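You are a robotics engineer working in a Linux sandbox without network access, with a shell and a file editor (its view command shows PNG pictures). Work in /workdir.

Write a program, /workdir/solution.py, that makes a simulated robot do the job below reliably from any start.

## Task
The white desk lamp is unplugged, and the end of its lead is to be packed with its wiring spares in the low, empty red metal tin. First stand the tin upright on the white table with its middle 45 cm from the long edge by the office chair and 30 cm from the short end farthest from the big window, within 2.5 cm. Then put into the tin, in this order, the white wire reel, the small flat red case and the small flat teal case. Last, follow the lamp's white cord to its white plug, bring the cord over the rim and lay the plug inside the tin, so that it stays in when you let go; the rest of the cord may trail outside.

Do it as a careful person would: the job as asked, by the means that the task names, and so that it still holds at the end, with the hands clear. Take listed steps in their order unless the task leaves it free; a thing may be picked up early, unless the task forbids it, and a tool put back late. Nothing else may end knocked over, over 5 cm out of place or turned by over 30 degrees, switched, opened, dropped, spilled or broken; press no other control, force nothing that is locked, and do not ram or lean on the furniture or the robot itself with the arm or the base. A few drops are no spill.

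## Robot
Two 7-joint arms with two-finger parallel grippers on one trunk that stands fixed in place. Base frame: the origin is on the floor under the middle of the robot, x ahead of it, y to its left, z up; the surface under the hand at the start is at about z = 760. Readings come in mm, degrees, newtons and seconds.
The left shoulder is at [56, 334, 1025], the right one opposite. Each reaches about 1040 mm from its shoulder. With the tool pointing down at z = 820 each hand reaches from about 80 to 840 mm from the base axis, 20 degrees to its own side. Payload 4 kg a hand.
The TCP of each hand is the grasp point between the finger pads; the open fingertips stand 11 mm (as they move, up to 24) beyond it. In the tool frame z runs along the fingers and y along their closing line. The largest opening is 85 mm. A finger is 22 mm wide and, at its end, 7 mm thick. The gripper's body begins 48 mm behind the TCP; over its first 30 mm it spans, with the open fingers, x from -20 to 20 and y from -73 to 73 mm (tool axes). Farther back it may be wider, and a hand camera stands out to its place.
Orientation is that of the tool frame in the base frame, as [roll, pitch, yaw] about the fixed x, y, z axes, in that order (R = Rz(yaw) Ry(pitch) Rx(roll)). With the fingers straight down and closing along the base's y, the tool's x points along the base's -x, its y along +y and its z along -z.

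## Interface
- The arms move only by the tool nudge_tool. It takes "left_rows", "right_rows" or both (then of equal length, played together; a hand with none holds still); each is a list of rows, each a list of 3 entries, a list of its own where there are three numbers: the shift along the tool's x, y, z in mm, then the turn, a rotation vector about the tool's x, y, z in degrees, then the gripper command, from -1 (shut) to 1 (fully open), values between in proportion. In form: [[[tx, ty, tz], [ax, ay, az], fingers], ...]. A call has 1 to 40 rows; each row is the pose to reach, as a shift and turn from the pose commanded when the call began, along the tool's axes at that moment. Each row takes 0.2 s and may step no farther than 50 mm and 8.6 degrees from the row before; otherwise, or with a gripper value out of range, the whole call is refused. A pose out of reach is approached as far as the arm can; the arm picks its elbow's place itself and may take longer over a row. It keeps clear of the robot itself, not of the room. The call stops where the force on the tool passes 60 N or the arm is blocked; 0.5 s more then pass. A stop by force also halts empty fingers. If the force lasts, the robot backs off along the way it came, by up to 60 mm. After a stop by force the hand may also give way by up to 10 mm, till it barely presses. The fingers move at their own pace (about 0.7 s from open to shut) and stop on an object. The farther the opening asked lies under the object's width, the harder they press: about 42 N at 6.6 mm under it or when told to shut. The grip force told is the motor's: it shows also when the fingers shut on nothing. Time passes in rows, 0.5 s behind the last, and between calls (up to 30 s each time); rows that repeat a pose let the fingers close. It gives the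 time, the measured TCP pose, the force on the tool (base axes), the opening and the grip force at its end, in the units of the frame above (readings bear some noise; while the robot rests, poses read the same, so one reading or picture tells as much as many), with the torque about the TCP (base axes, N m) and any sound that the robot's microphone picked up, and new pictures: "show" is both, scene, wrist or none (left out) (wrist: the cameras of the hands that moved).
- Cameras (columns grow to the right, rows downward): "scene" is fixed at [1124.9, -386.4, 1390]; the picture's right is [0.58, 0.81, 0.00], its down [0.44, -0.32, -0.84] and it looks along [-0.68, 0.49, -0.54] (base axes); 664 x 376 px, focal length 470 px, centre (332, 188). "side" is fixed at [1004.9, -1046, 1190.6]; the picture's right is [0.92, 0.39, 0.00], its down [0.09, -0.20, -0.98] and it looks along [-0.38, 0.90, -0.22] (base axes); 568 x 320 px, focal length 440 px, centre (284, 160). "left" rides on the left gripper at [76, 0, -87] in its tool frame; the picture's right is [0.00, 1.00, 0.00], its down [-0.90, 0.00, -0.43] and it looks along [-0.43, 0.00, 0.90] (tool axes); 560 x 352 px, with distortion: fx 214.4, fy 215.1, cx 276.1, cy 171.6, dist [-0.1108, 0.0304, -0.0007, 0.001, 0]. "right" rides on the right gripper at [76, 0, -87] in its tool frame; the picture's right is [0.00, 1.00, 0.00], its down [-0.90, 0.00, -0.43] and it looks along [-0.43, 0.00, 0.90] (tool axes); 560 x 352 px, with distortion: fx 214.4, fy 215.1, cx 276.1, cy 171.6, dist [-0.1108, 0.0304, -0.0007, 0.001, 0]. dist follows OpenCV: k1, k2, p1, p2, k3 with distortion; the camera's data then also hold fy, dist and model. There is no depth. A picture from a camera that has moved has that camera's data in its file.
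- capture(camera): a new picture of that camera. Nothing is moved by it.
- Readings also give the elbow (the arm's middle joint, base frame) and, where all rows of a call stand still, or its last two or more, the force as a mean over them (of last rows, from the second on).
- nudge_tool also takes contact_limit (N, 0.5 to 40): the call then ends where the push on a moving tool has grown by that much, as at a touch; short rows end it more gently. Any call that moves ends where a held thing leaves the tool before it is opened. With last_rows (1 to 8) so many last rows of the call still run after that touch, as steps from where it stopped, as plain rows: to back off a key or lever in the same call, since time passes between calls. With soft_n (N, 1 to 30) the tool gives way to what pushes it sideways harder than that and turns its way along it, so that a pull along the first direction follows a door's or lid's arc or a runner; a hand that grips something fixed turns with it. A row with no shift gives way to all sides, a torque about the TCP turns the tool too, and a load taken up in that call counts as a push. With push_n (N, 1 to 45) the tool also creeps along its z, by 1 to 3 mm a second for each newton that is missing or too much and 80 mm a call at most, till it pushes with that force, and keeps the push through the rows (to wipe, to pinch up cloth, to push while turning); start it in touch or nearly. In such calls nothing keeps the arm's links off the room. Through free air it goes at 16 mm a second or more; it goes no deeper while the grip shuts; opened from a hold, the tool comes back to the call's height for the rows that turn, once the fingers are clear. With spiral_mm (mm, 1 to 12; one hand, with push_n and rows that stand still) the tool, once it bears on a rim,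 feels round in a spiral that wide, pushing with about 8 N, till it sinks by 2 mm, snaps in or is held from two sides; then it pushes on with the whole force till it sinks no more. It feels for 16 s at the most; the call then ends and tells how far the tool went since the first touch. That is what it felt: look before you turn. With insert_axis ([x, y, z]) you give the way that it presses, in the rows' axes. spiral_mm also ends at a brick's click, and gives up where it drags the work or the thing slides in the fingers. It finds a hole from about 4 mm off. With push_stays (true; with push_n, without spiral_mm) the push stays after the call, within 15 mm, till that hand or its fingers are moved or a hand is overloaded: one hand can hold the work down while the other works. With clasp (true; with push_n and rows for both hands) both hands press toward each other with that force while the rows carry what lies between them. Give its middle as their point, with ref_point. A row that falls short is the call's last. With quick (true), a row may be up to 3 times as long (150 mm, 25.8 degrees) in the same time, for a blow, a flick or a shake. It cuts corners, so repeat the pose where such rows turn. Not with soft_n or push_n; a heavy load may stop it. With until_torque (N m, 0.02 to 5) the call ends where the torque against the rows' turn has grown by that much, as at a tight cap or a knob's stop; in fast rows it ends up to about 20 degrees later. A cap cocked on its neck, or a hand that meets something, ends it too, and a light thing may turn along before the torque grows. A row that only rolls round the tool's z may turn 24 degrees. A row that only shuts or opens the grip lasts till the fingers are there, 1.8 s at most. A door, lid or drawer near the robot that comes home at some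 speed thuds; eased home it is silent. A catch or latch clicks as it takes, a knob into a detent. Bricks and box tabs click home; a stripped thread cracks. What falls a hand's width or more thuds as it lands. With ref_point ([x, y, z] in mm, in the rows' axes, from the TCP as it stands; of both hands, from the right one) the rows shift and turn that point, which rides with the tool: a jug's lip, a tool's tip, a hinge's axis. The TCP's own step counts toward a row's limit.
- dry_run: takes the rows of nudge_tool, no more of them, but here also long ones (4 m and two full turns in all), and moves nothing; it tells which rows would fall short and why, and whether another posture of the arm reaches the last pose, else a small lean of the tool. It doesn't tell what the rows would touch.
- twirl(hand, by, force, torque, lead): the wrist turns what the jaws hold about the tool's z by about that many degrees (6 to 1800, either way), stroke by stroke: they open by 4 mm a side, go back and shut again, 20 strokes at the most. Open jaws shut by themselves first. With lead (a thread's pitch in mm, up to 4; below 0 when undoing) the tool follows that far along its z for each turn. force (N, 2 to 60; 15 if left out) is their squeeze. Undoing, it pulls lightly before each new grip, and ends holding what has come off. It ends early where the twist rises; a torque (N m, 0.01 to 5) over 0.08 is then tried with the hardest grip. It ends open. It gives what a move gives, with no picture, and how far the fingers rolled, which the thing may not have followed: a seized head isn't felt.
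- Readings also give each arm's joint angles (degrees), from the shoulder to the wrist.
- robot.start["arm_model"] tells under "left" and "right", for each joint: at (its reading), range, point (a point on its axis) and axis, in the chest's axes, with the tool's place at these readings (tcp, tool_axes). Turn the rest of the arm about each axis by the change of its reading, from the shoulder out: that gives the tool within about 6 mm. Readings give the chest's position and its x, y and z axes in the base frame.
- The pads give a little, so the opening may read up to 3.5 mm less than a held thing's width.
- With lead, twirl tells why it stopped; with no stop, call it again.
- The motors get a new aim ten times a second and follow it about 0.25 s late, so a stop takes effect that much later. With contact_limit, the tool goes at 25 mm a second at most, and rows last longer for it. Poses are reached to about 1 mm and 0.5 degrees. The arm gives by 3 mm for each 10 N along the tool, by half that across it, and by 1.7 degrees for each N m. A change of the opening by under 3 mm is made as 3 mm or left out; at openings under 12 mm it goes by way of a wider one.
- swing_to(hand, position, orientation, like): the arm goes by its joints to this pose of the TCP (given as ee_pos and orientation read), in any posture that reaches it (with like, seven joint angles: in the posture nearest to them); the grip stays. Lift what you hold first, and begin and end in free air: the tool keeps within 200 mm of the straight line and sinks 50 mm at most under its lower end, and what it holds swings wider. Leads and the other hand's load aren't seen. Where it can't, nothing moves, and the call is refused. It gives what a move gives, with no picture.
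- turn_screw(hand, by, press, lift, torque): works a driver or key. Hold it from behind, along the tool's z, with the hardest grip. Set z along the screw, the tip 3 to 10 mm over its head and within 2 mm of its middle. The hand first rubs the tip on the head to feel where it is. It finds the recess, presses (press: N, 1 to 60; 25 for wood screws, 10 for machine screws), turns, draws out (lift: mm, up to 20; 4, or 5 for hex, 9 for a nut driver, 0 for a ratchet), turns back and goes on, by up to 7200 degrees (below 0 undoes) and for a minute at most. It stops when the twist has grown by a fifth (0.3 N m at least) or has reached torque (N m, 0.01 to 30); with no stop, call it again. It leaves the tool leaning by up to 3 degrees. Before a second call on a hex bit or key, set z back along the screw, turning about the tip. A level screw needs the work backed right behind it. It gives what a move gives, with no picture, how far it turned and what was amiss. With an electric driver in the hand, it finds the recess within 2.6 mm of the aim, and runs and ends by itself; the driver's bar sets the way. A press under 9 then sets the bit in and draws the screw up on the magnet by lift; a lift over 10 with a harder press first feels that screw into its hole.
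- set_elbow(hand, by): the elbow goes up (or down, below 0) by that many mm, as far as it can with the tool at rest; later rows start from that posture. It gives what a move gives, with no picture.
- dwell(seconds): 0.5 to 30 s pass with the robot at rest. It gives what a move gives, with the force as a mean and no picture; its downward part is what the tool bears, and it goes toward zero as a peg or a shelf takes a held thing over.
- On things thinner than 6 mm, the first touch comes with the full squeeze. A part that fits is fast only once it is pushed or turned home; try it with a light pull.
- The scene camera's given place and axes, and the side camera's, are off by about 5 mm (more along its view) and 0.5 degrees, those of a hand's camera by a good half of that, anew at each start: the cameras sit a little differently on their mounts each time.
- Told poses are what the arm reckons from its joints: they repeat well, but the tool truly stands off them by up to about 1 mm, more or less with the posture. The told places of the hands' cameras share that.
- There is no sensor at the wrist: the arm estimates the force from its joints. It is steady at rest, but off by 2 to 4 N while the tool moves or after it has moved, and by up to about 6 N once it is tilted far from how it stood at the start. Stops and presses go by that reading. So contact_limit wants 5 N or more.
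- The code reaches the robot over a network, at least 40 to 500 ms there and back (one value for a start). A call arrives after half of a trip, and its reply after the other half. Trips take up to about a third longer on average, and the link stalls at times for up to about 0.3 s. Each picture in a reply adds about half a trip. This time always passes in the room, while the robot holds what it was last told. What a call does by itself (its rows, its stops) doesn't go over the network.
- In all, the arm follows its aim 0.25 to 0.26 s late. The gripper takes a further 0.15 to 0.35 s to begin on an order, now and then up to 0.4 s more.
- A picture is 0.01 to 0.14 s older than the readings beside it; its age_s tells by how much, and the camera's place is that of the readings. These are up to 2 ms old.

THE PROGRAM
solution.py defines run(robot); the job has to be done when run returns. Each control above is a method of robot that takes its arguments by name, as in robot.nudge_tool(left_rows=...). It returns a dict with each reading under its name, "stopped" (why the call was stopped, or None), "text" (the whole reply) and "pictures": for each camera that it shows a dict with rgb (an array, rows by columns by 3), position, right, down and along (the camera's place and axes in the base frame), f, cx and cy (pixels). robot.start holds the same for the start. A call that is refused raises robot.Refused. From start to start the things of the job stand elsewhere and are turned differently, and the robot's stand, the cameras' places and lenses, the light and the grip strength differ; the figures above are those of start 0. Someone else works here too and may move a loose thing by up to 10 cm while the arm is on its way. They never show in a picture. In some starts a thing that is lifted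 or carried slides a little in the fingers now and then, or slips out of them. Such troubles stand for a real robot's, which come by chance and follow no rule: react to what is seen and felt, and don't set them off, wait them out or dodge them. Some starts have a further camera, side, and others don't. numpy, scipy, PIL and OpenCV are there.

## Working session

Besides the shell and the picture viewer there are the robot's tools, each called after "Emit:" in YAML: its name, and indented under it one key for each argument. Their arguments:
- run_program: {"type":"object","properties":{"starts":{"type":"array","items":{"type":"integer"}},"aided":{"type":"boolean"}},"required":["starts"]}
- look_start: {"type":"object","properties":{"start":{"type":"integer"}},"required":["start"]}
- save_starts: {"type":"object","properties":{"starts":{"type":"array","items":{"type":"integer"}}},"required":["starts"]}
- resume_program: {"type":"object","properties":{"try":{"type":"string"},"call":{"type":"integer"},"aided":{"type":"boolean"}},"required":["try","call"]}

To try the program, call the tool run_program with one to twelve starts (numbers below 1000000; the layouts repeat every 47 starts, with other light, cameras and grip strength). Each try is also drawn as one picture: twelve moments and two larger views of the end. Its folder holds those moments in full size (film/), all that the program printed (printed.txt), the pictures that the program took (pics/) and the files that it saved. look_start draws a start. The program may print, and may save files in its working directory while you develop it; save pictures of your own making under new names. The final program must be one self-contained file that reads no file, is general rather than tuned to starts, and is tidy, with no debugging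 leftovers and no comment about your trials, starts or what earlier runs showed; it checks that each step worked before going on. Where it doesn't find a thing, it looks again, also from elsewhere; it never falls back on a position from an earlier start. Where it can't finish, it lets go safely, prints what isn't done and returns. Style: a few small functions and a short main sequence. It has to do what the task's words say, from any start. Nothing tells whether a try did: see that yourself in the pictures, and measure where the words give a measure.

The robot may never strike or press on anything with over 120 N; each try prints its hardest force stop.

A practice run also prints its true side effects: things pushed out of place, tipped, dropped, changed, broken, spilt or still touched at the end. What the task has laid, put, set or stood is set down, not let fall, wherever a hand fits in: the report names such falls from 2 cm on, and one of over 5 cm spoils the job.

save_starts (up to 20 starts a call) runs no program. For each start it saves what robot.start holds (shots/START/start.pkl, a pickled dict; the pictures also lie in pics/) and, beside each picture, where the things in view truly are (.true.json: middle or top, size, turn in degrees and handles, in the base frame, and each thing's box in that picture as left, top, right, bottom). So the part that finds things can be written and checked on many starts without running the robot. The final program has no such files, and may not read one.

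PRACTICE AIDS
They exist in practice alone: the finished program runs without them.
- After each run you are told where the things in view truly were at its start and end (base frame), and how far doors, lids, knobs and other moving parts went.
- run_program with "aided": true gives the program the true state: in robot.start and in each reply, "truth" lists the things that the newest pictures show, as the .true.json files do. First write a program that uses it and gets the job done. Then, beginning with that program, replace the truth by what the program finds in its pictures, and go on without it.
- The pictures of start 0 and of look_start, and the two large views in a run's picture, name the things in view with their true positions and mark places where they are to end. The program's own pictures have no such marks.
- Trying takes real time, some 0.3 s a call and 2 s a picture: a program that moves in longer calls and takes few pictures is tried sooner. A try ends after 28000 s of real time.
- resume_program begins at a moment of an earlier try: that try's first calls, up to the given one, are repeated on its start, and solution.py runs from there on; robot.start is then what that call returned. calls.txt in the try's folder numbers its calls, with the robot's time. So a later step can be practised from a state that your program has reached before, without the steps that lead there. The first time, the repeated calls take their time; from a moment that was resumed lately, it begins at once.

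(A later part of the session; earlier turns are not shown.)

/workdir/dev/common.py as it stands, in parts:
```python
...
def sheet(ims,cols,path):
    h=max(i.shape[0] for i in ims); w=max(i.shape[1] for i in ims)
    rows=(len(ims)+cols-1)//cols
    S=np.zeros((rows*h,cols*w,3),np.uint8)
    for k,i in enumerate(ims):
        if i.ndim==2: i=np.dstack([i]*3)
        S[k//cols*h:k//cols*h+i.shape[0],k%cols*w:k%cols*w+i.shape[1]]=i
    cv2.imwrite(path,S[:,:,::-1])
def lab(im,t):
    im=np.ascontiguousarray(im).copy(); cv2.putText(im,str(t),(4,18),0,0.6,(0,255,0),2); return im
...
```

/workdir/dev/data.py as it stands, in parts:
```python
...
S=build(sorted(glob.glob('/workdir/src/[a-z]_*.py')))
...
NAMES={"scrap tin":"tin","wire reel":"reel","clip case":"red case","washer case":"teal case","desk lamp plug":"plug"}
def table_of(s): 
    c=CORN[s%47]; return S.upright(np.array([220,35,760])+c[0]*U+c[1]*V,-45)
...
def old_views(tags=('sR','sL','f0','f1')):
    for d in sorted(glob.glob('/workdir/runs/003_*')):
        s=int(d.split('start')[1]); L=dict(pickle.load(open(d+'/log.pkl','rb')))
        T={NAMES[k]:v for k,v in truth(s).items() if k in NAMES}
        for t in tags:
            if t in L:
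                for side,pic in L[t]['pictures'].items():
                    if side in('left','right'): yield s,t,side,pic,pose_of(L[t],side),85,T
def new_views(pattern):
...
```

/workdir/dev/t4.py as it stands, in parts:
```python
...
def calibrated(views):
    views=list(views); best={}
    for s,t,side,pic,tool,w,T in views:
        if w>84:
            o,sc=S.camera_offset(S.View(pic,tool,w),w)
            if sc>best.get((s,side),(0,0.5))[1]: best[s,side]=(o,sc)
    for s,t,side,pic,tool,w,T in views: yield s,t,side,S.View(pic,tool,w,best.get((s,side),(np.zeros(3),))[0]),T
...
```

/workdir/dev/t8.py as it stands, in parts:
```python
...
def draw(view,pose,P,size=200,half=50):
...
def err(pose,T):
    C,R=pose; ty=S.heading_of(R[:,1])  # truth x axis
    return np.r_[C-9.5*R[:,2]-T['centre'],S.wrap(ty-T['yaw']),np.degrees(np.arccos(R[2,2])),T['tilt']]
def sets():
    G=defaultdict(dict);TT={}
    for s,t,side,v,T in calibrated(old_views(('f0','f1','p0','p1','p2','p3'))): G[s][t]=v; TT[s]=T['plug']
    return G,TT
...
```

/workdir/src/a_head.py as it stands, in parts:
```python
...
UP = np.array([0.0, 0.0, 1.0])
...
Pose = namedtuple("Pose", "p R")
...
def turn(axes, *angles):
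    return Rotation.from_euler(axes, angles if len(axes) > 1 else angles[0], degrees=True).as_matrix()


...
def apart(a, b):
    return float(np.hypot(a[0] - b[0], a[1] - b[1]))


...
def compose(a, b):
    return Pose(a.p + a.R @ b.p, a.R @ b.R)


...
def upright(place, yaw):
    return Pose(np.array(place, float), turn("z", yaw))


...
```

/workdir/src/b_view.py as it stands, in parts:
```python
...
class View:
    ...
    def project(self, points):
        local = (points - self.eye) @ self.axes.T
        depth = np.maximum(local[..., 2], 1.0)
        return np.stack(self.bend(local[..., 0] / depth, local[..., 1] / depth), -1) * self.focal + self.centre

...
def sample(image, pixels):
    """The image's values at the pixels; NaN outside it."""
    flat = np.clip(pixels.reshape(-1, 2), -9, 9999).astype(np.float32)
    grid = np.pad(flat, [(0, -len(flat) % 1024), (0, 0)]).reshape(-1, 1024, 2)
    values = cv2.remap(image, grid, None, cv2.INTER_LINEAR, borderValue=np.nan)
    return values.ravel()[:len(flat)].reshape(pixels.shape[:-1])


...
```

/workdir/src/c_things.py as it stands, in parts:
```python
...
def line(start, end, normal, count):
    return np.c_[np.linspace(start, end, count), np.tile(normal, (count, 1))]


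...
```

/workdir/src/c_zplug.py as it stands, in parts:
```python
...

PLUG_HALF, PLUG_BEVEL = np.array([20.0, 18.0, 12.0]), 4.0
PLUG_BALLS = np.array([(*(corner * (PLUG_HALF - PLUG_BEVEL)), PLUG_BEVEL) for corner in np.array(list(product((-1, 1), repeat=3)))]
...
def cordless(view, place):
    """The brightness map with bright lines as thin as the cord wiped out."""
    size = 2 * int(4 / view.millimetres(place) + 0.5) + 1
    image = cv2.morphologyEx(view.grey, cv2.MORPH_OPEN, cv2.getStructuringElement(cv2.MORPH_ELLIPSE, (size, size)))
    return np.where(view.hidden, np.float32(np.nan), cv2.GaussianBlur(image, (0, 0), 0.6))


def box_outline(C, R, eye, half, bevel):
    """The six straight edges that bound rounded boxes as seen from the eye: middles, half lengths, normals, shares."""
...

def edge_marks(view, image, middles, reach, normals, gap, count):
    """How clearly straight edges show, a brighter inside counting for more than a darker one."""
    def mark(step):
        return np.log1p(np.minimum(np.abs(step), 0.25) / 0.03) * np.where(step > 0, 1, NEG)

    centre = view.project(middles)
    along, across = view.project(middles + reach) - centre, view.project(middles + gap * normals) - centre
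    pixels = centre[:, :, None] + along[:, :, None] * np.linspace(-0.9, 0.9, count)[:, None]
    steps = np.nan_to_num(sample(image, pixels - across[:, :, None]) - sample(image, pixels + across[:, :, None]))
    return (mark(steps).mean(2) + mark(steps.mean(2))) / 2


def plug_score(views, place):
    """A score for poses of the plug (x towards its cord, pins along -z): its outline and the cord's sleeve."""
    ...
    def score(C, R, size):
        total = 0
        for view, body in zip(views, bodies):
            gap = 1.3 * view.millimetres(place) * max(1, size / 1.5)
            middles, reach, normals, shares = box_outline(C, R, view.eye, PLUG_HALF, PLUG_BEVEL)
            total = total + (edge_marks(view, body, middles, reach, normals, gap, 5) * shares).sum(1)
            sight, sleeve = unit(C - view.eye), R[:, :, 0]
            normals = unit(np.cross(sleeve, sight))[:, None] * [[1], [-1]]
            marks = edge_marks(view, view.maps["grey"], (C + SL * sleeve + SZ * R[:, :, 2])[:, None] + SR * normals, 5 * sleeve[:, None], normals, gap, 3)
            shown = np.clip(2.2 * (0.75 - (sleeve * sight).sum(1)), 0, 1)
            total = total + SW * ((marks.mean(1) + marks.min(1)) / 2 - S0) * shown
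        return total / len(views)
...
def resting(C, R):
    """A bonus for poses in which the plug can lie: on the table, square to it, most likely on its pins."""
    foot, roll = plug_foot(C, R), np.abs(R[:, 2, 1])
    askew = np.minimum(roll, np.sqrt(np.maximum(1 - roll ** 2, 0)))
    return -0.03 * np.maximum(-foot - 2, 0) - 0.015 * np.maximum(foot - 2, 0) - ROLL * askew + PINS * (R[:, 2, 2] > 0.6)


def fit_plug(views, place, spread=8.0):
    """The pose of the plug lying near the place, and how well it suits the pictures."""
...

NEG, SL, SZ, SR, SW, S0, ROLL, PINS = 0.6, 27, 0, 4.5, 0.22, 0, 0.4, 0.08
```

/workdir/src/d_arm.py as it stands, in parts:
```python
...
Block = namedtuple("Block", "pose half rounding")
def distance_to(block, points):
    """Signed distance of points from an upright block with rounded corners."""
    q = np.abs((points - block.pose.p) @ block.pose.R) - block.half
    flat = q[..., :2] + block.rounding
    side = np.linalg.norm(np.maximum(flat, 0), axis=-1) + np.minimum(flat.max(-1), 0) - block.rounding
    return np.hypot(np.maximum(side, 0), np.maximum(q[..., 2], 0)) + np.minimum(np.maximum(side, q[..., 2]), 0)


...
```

View /workdir/tmp/a.png

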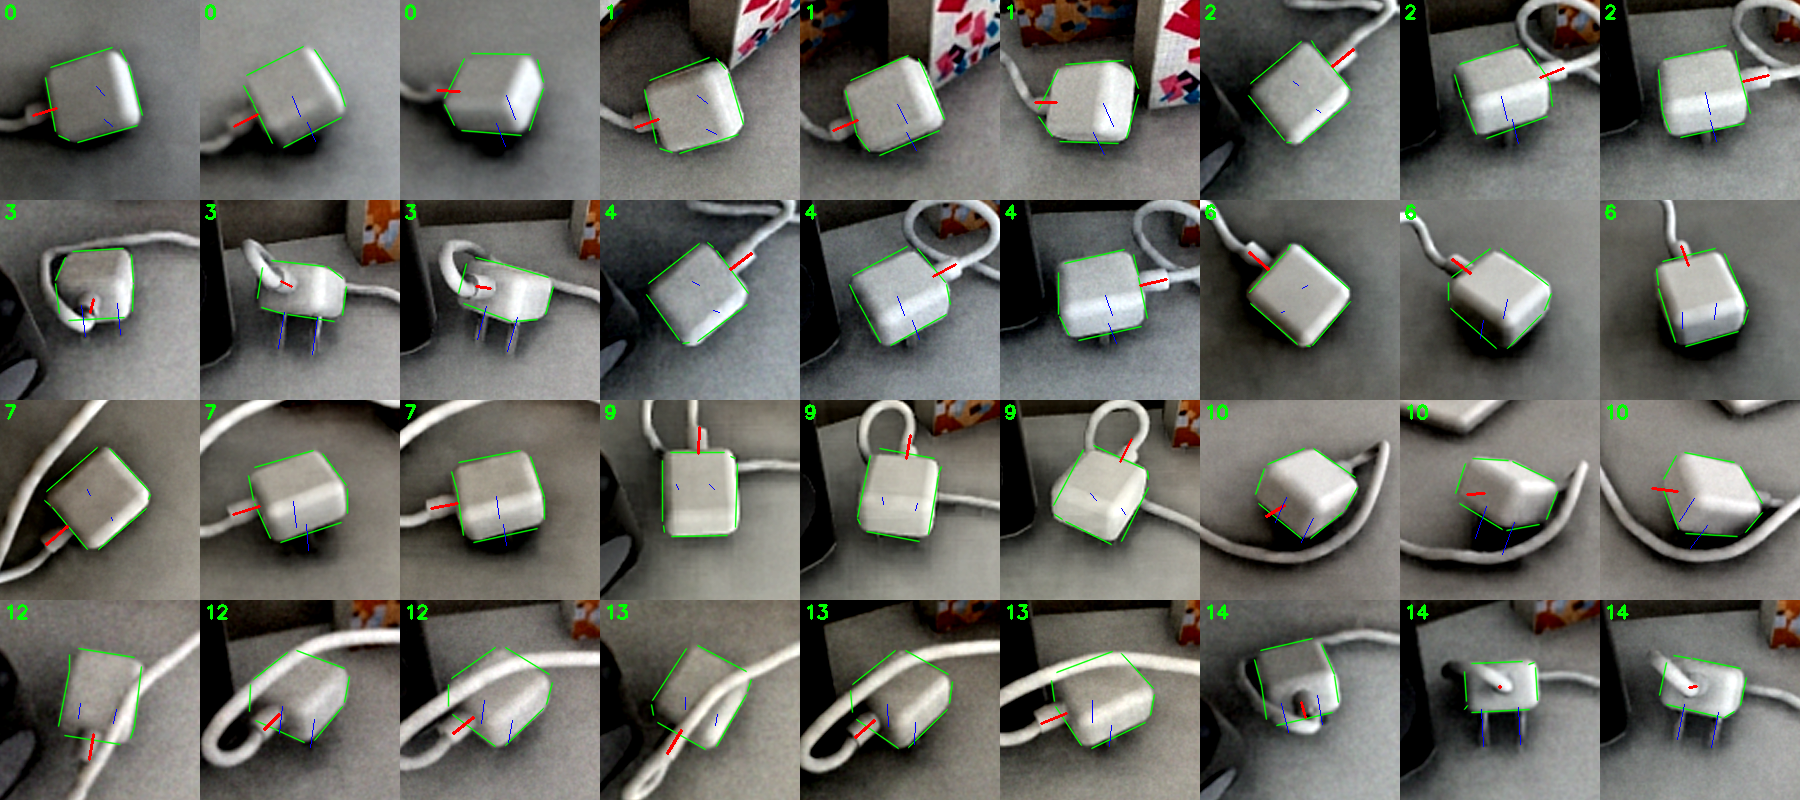

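```bash
cd /workdir/dev; cat > t9.py <<'E'
from t8 import *
from scipy.optimize import minimize
G,TT=sets()
sign={0:-1,1:-1,2:1,3:1,4:1,6:1,7:-1,9:1,10:-1,12:1,13:1,14:1}
D=[]
for s in sorted(G):
    T=TT[s]; R=S.turn('ZY',T['yaw']-90,-sign[s]*T['tilt']); P=np.array(T['centre']); views=[G[s][t] for t in('p0','p2','p3')]
    D.append((s,P,R,views,S.plug_score(views,P)))
g=np.array(list(S.product(np.arange(-4,4.1,1),repeat=3)))
def tot(p,show=False):
    S.PLUG_HALF=p[:3]; S.PLUG_BEVEL=p[3]; S.SL,S.SZ,S.SR=p[4:7]; out=[]
    for s,P,R,views,sc in D:
        C=P+R[:,2]*9.5+best[s]+near; v=sc(C,np.tile(R,(len(C),1,1)),.5); out.append(v.max())
        if show: best[s]=best[s]+near[v.argmax()]; print(s,best[s],best[s]@R,round(v.max(),2))
    return -np.mean(out)
best={s:np.zeros(3) for s in G}; p=np.array([20,18,12,4,27,0,4.5]); near=g; tot(p,True)
near=np.array(list(S.product((-1,0,1),repeat=3)))
r=minimize(tot,p,method='Powell',options=dict(maxiter=3)); print(np.round(r.x,2).tolist(),r.fun,tot(p)); near=g; tot(r.x,True)
ims=[]
for s,P,R,views,sc in D: ims+=[lab(draw(v,S.Pose(P+R[:,2]*9.5+best[s],R),P),s) for v in views]
sheet(ims,9,'../tmp/a.png')
E
python3 t9.py
```

```text
0 [1. 0. 2.] [-0.7 -1.   1.9] 1.51
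1 [-2. -3.  3.] [-3.4  3.1  0.9] 1.86
2 [2. 0. 3.] [1.6 1.3 2.9] 2.38
3 [ 3.  2. -2.] [-3.8 -1.4  0.8] 2.12
4 [1. 1. 0.] [ 0.2  1.4 -0. ] 2.35
6 [ 2.  0. -3.] [ 1.6 -1.1 -3. ] 1.8
7 [ 1. -1.  2.] [-1.7  0.   1.7] 1.87
9 [ 4.  1. -1.] [ 3.9  0.1 -1.6] 2.27
10 [ 1. -1.  0.] [1.2 0.3 0.7] 1.78
12 [-1. -1.  3.] [0.9 1.1 3. ] 1.97
13 [ 2.  0. -3.] [-1.9 -0.7 -3. ] 2.04
14 [3. 1. 1.] [-1.6  0.3  2.9] 2.15
[19.66, 17.43, 12.1, 5.85, 29.51, 2.26, 4.38] -2.1282963423933405 -2.0090780513654303
0 [ 0. -1.  3.] [-2.  -0.1  2.4] 1.66
1 [-4. -4.  6.] [-5.6  5.3  3. ] 2.0
2 [ 2. -1.  3.] [2.3 0.5 2.9] 2.57
3 [ 2.  1. -1.] [-2.2 -0.6  0.7] 2.27
4 [1. 0. 1.] [0.8 0.6 1. ] 2.55
6 [ 2. -1. -2.] [ 1.1 -1.9 -2. ] 1.87
7 [ 1. -2.  3.] [-2.6  0.7  2.6] 2.19
9 [2. 0. 1.] [ 2.1 -0.4  0.7] 2.4
10 [ 0. -1.  2.] [-0.3 -0.5  2.2] 1.87
12 [-1. -1.  3.] [0.9 1.1 3. ] 2.03
13 [ 0. -1.  0.] [-0.4  0.9  0. ] 2.09
14 [3. 1. 1.] [-1.6  0.3  2.9] 2.07
```

View /workdir/tmp/a.png

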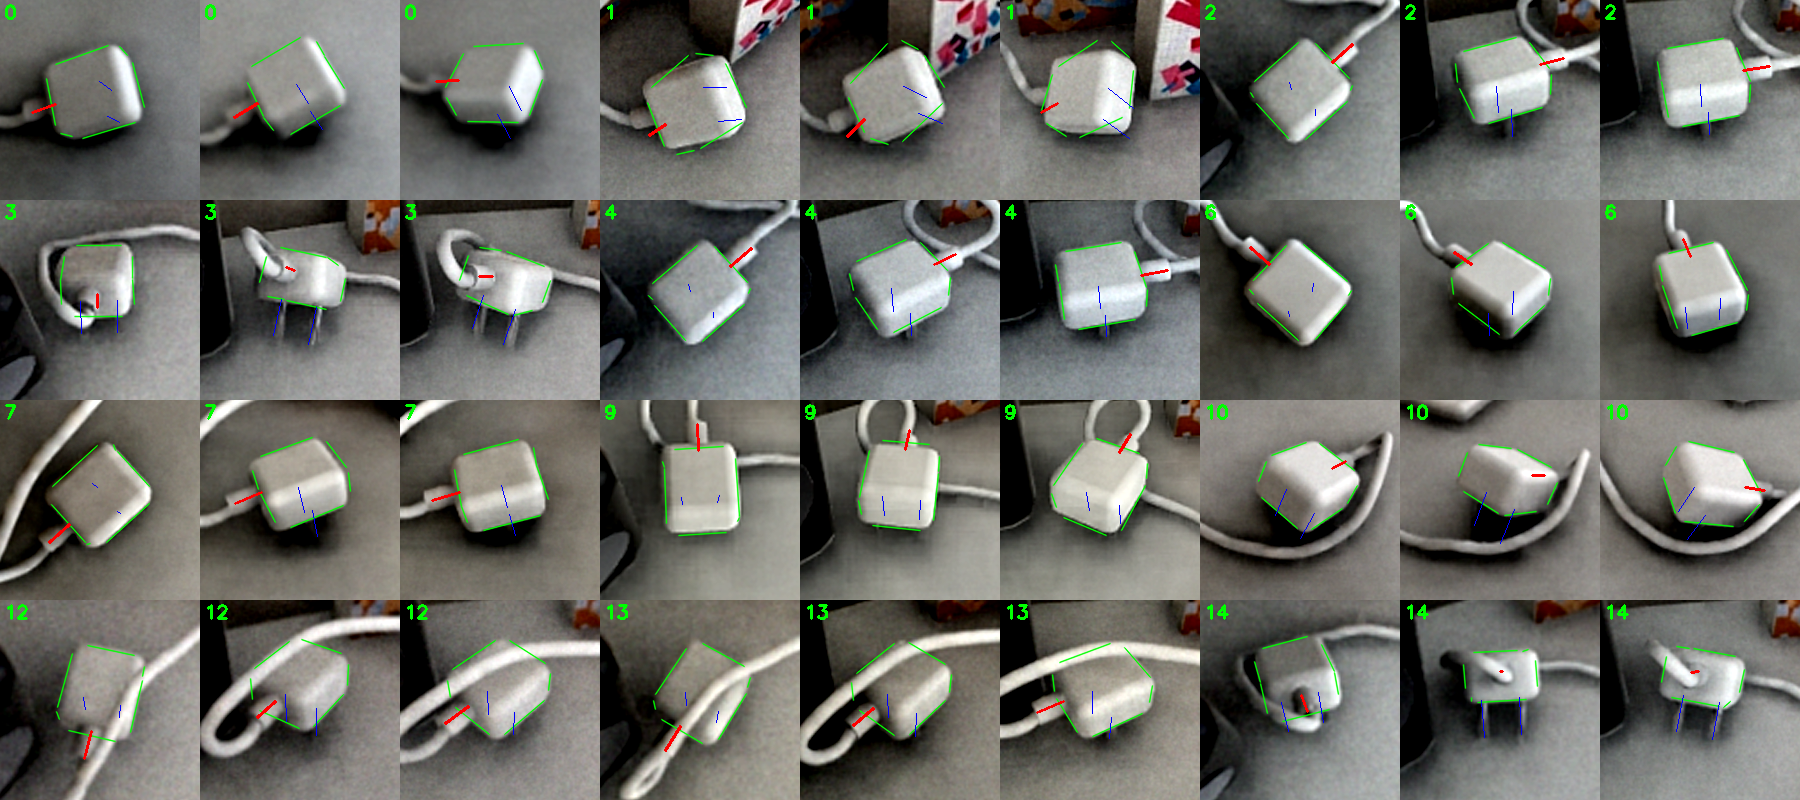

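```bash
cd /workdir/dev; python3 - <<'E'
p='data.py'; s=open(p).read()
s=s.replace("""            if t in L:
""","""            if t in L:
                T={**T,**{NAMES[x['name']]:x for x in L[t].get('truth') or [] if x['name'] in NAMES}}
""")
open(p,'w').write(s)
p='../src/c_zplug.py'; s=open(p).read()
s=s.replace("def edge_marks(view, image, middles, reach, normals, gap, count):","def edge_marks(view, image, middles, reach, normals, gap, count, darker):").replace("1, NEG)","1, darker)")
s=s.replace("normals, gap, 5)","normals, gap, 5, NEG)").replace("normals, gap, 3)","normals, gap, 3, SNEG)")
s=s.replace("np.array([20.0, 18.0, 12.0]), 4.0","np.array([19.8, 17.7, 12.0]), 5.5")
s=s.replace("NEG, SL, SZ, SR, SW, S0, ROLL, PINS = 0.6, 27, 0, 4.5, 0.22, 0, 0.4, 0.08","NEG, SL, SZ, SR, SW, S0, ROLL, PINS, SNEG = 0.6, 28, 1.5, 4.4, 0.22, 0, 0.4, 0.08, 0")
open(p,'w').write(s)
E
cat > t10.py <<'E'
from t8 import *
G,TT=sets()
def ev(tags=('p0','p2','p3')):
    rng=np.random.default_rng(0); E=[]
    for s in sorted(G):
        views=[G[s][t] for t in tags if t in G[s]]; P=np.array(TT[s]['centre'])+[0,0,7]
        pose,sc,(C,R,scs)=S.fit_plug(views,P+rng.normal(size=3)*4); e=err(pose,TT[s])
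        E.append([np.linalg.norm(e[:3]),abs(e[3]),abs(e[4]-e[5]),sc-max([x for x,r in zip(scs,R) if r[:,0]@R[0][:,0]<.8]+[0])])
    E=np.array(E); return 'pos %.1f yaw %s tilt %s margin %s'%(E[:,0].mean(),E[:,1].round().astype(int),E[:,2].round().astype(int),(E[:,3]*100).round().astype(int))
print([TT[s]['tilt'] for s in sorted(G)])
print(ev()); print(ev(('p0','p1','p2','p3','f1')))
for k,vals in dict(NEG=(.3,.9),SW=(.12,.35),S0=(.4,),SNEG=(-.5,.3),SZ=(0,3)).items():
    o=getattr(S,k)
    for v in vals: setattr(S,k,v); print(k,v,ev())
    setattr(S,k,o)
E
python3 t10.py
```

```text
[21, 44, 2, 43, 2, 1, 10, 8, 30, 1, 1, 44]
pos 3.0 yaw [  0   8   4   1   3   1   1   3 177   0   1   3] tilt [ 3 22  5  0  7  7  4  8  1  0  0  1] margin [19 22 43 34 42 23 40 22  0 26 42 24]
pos 3.0 yaw [  0   9   4   0   3   1   0   3 179   3   3   3] tilt [ 4 22  5  0  7  4  4 10  0  2  4  2] margin [27 26 43 32 43 29 42 21  1 23 29 23]
NEG 0.3 pos 2.9 yaw [  0   8   4   1   3   0   1   2 178   2   2   3] tilt [ 4 23  5  0  7  7  4  3  1  4  0  1] margin [19 22 43 34 42 23 40 20  0 25 48 25]
NEG 0.9 pos 3.1 yaw [  1   8   4   1   4   1   1   3 178   1   1   3] tilt [ 4 22  5  0  8  7  3  7  0  1  1  2] margin [19 22 43 34 42 23 40 20  0 26 42 24]
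SW 0.12 pos 2.8 yaw [0 8 4 0 4 1 1 1 2 0 2 3] tilt [ 3 23  5  0  9  7  4  4  0  0  0  1] margin [10 12 24 17 23 12 22  9  0 15 26 13]
SW 0.35 pos 3.4 yaw [  0   8   4   0   3   1   1   3 177   6   1   3] tilt [ 3 22  5  1  7  8  3 10  1  4  0  2] margin [29 34 69 56 67 38 64 41  0 43 58 40]
S0 0.4 pos 2.9 yaw [0 8 4 1 4 1 0 2 2 0 1 3] tilt [ 3 22  5  1  8  6  4  2  1  1  1  2] margin [19 23 43 25 42 25 40 23  7 24 46 16]
SNEG -0.5 pos 3.1 yaw [0 9 4 0 3 1 0 2 3 6 1 4] tilt [ 4 22  5  0  8  7  4  3  1  5  0  2] margin [19 23 48 34 52 26 41 25  3 27 40 17]
SNEG 0.3 pos 3.0 yaw [  0   8   4   1   4   1   1   3 177   1   1   4] tilt [ 4 23  5  1  7  7  4  6  1  1  1  1] margin [18 20 39 34 36 21 40 19  2 26 44 29]
SZ 0 pos 3.1 yaw [  0   8   3   2   4   1   2   3 178   0   1   2] tilt [ 5 26  7  2 10  8  5 10  1  0  1  0] margin [19 28 42 30 42 22 40 23  2 25 45 21]
SZ 3 pos 2.8 yaw [1 7 5 0 3 1 0 2 4 1 2 1] tilt [ 3 21  5  1  5  7  3  1  1  2  1  3] margin [17 17 42 30 43 23 40 20  2 27 38 26]
```

```bash
cd /workdir/src; python3 - <<'E'
p='c_zplug.py'; s=open(p).read()
s=s.replace("\nNEG, SL, SZ, SR, SW, S0, ROLL, PINS, SNEG = 0.6, 28, 1.5, 4.4, 0.22, 0, 0.4, 0.08, 0\n","")
s=s.replace("5, NEG)","5, 0.5)").replace("3, SNEG)","3, -0.3)").replace("SL * sleeve + SZ * R[:, :, 2]","28 * sleeve + 2.5 * R[:, :, 2]").replace("SR * normals","4.4 * normals")
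s=s.replace("SW * ((marks.mean(1) + marks.min(1)) / 2 - S0)","0.22 * ((marks.mean(1) + marks.min(1)) / 2 - 0.4)").replace("ROLL * askew + PINS *","0.4 * askew + 0.08 *")
s+='''
def spot_plug(views, places):
    """The pose and score of the likeliest plug, searched for round the given places on the table."""
    C = np.repeat(places + 28 * UP, 4, axis=0)
    R = np.tile([turn("z", yaw) for yaw in (0, 22, 45, 67)], (len(places), 1, 1))
    scores = 0
    for view in views:
        middles, reach, normals, shares = box_outline(C, R, view.eye, PLUG_HALF, PLUG_BEVEL)
        marks = edge_marks(view, cordless(view, places.mean(0)), middles, reach, normals, 6.0, 3, 0.0)
        scores = scores + (np.sqrt(marks) * shares).sum(1) ** 2
    found = []
    for _ in range(NC):
        place = C[scores.argmax()]
        scores = np.where(np.linalg.norm(C - place, axis=1) < 35, -1, scores)
        showing = [view for view in views if np.isfinite(sample(view.maps["grey"], view.project(place)))]
        found += [fit_plug(showing, place)[:2]] if showing else []
    return found
NC=4
'''
open(p,'w').write(s)
E
cat > e_room.py <<'E'

# ---------------------------------------------------------------- the table and what stands on it

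# In the table's frame x runs along the edge by the chair and y along the short end, from their common corner.
GOAL = np.array([300.0, 450.0, 0.0])
CORD_ROOT, CORD_LENGTH = np.array([470.0, 750.0, 10.0]), 560.0
FURNISHING = {  # middle, half sizes, turn, rounding
    "lamp head": ((500, 570, 298), (192, 24, 14), 0, 0), "lamp arm": ((500, 650, 370), (25, 75, 70), 0, 0),
    "lamp post": ((515, 700, 215), (30, 18, 215), 0, 0), "lamp foot": ((530, 685, 10), (62, 67, 12), 0, 0),
    "speaker": ((106, 912, 54), (40, 40, 54), 10, 10), "spool": ((599, 100, 23), (18, 18, 23), 0, 18),
    "canvas": ((395, 885, 95), (90, 20, 97), 0, 0), "tall canvas": ((320, 960, 140), (80, 22, 140), 0, 0),
    "wall": ((400, 1100, 240), (900, 110, 600), 0, 0), "cart": ((-200, 800, -60), (180, 250, 200), 0, 0),
}
E
cd ../dev; sed -i 's/S.SZ/2.5/g' t8.py; cat > t11.py <<'E'
from t8 import *
G=defaultdict(dict);TT={}
for s,t,side,v,T in calibrated(old_views(('f0','f1'))): G[s][t]=v; TT[s]=T
for s in sorted(G):
    tab=table_of(s); T=TT[s]
    blocks=[S.Block(S.compose(tab,S.upright(c,y)),np.array(h),r) for c,h,y,r in S.FURNISHING.values()]+[S.Block(S.upright(T[n]['centre'],0),np.array(S.KINDS[n].half),S.KINDS[n].rounding) for n in S.KINDS if n in T]
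    P=np.array([[u,v,0] for u in range(10,700,6) for v in range(200,960,6)],float); P=P[np.linalg.norm(P-S.CORD_ROOT,axis=1)<S.CORD_LENGTH]; P=tab.p+P@tab.R.T
    P=P[np.min([S.distance_to(b,P+[0,0,12]) for b in blocks],0)>12]
    t0=time.time(); F=S.spot_plug(list(G[s].values()),P)
    print(s,[(round(S.apart(p.p,T['plug']['centre'])),round(float(sc),2),((p.p-tab.p)@tab.R)[:2].round().astype(int).tolist()) for p,sc in F],err(F[0][0],T['plug'])[3:],round(time.time()-t0,1))
E
python3 t11.py
```

```text
0 [(345, 2.26, [673, 692]), (287, 1.49, [453, 772]), (457, 1.77, [489, 938]), (558, 1.39, [38, 923])] [116.8  31.1  21. ] 1.3
1 [(7, 2.71, [270, 862]), (232, 2.01, [497, 935]), (101, 2.1, [367, 910]), (65, 2.1, [330, 902])] [-1.5 20.2 44. ] 1.2
2 [(5, 2.67, [186, 882]), (265, 1.49, [439, 808]), (307, 1.98, [488, 906]), (512, 2.21, [668, 715])] [-19.6  21.8   2. ] 1.3
3 [(10, 2.54, [191, 901]), (268, 1.55, [439, 804]), (307, 1.94, [492, 922]), (198, 2.22, [384, 890])] [ 8.1 43.5 43. ] 1.3
4 [(2, 2.67, [184, 880]), (268, 1.58, [442, 814]), (539, 2.23, [689, 693]), (15, 2.11, [186, 893])] [-3.8  7.6  2. ] 1.3
6 [(2, 2.04, [298, 571]), (264, 1.54, [422, 801]), (387, 2.18, [654, 720]), (380, 2.05, [479, 903])] [1.4 6.7 1. ] 1.2
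7 [(1, 2.48, [197, 799]), (247, 1.56, [444, 804]), (474, 2.24, [664, 711]), (338, 1.84, [506, 938])] [-1.9  9.3 10. ] 1.3
9 [(4, 2.59, [186, 885]), (52, 1.51, [237, 880]), (7, 2.47, [186, 888]), (269, 1.45, [443, 806])] [167.2   9.2   8. ] 1.2
10 [(11, 2.0, [413, 551]), (396, 1.87, [498, 939]), (519, 1.39, [44, 929]), (236, 1.46, [459, 784])] [152.6  48.8  30. ] 1.2
12 [(0, 2.31, [182, 876]), (267, 1.46, [442, 813]), (10, 1.95, [189, 884]), (315, 1.93, [494, 922])] [4. 9. 1.] 1.2
13 [(8, 2.36, [188, 882]), (279, 1.5, [448, 796]), (14, 1.88, [191, 887]), (320, 1.94, [497, 926])] [-15.2  17.    1. ] 1.2
14 [(7, 2.48, [193, 894]), (270, 1.48, [444, 802]), (304, 1.93, [491, 923]), (22, 2.12, [195, 910])] [-6.2 43.3 44. ] 1.2
```

```bash
cd /workdir/src; python3 - <<'E'
p='e_room.py'; s=open(p).read()
s=s.replace('''    "canvas": ((395, 885, 95), (90, 20, 97), 0, 0),''','''    "pot": ((660, 880, 95), (165, 125, 97), 0, 30), "stapler": ((720, 700, 20), (100, 60, 20), 0, 0),
    "canvas": ((400, 925, 95), (95, 60, 97), 0, 0),''')
open(p,'w').write(s)
E
cd ../dev; sed -i 's/range(10,700,6) for v in range(200,960,6)/range(10,640,6) for v in range(200,930,6)/' t11.py; python3 t11.py; cat > t12.py <<'E'
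from t8 import *
from common import drawbox
ims=[]
for s,t,side,v,T in calibrated(old_views(('f0','f1'))):
    if s not in(0,6): continue
    tab=table_of(s); im=cv2.resize(v.picture['rgb'],None,fx=1.8,fy=1.8)
    for n,(c,h,y,r) in S.FURNISHING.items():
        if n in('wall','cart','lamp head','lamp arm'): continue
        b=S.compose(tab,S.upright(c,y)); P=np.array(list(S.product((-1,1),repeat=3)))*h; q=v.project(b.p+P@b.R.T)*1.8
        for i in range(8):
            for j in range(i):
                if bin(i^j).count('1')==1: cv2.line(im,tuple(q[i].astype(int).tolist()),tuple(q[j].astype(int).tolist()),(0,255,0),1,cv2.LINE_AA)
    ims.append(im)
sheet(ims,2,'../tmp/a.png')
E
python3 t12.py
```

```text
0 [(287, 1.49, [453, 772]), (558, 1.39, [38, 923]), (489, 1.59, [171, 928]), (520, 1.17, [30, 864])] [-64.7  45.7  21. ] 1.2
1 [(7, 2.71, [270, 862]), (246, 1.48, [35, 914]), (127, 1.52, [166, 930]), (257, 1.3, [19, 877])] [-1.5 20.2 44. ] 1.2
2 [(5, 2.67, [186, 882]), (265, 1.49, [439, 808]), (11, 2.42, [187, 889]), (146, 1.41, [46, 931])] [-19.6  21.8   2. ] 1.2
3 [(10, 2.54, [191, 901]), (268, 1.55, [439, 804]), (149, 1.42, [40, 925]), (195, 1.64, [371, 831])] [ 8.1 43.5 43. ] 1.2
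4 [(2, 2.67, [184, 880]), (268, 1.58, [442, 814]), (15, 2.11, [186, 893]), (154, 1.47, [36, 926])] [-3.8  7.6  2. ] 1.2
6 [(2, 2.04, [298, 571]), (264, 1.54, [422, 801]), (385, 1.5, [170, 932]), (441, 1.46, [42, 928])] [1.4 6.7 1. ] 1.1
7 [(1, 2.48, [197, 799]), (247, 1.56, [444, 804]), (65, 1.25, [159, 852]), (202, 1.36, [45, 932])] [-1.9  9.3 10. ] 1.1
9 [(4, 2.59, [186, 885]), (52, 1.51, [237, 880]), (7, 2.47, [186, 888]), (269, 1.45, [443, 806])] [167.2   9.2   8. ] 1.1
10 [(11, 2.0, [413, 551]), (519, 1.39, [44, 929]), (236, 1.46, [459, 784]), (164, 1.07, [401, 718])] [152.6  48.8  30. ] 1.1
12 [(0, 2.31, [182, 876]), (267, 1.46, [442, 813]), (10, 1.95, [189, 884]), (95, 2.11, [267, 920])] [4. 9. 1.] 1.1
13 [(8, 2.36, [188, 882]), (279, 1.5, [448, 796]), (14, 1.88, [191, 887]), (151, 1.38, [37, 922])] [-15.2  17.    1. ] 1.1
14 [(7, 2.48, [193, 894]), (270, 1.48, [444, 802]), (257, 1.43, [429, 799]), (79, 1.48, [266, 873])] [-6.2 43.3 44. ] 1.1Traceback (most recent call last):
  File "/workdir/dev/t12.py", line 12, in <module>
    if bin(i^j).count('1')==1: cv2.line(im,tuple(q[i].astype(int).tolist()),tuple(q[j].astype(int).tolist()),(0,255,0),1,cv2.LINE_AA)
                               ~~~~~~~~^^^^^^^^^^^^^^^^^^^^^^^^^^^^^^^^^^^^^^^^^^^^^^^^^^^^^^^^^^^^^^^^^^^^^^^^^^^^^^^^^^^^^^^^^^^^^^
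cv2.error: OpenCV(4.12.0) :-1: error: (-5:Bad argument) in function 'line'
> Overload resolution failed:
>  - Can't parse 'pt1'. Sequence item with index 0 has a wrong type
>  - Can't parse 'pt1'. Sequence item with index 0 has a wrong type
```

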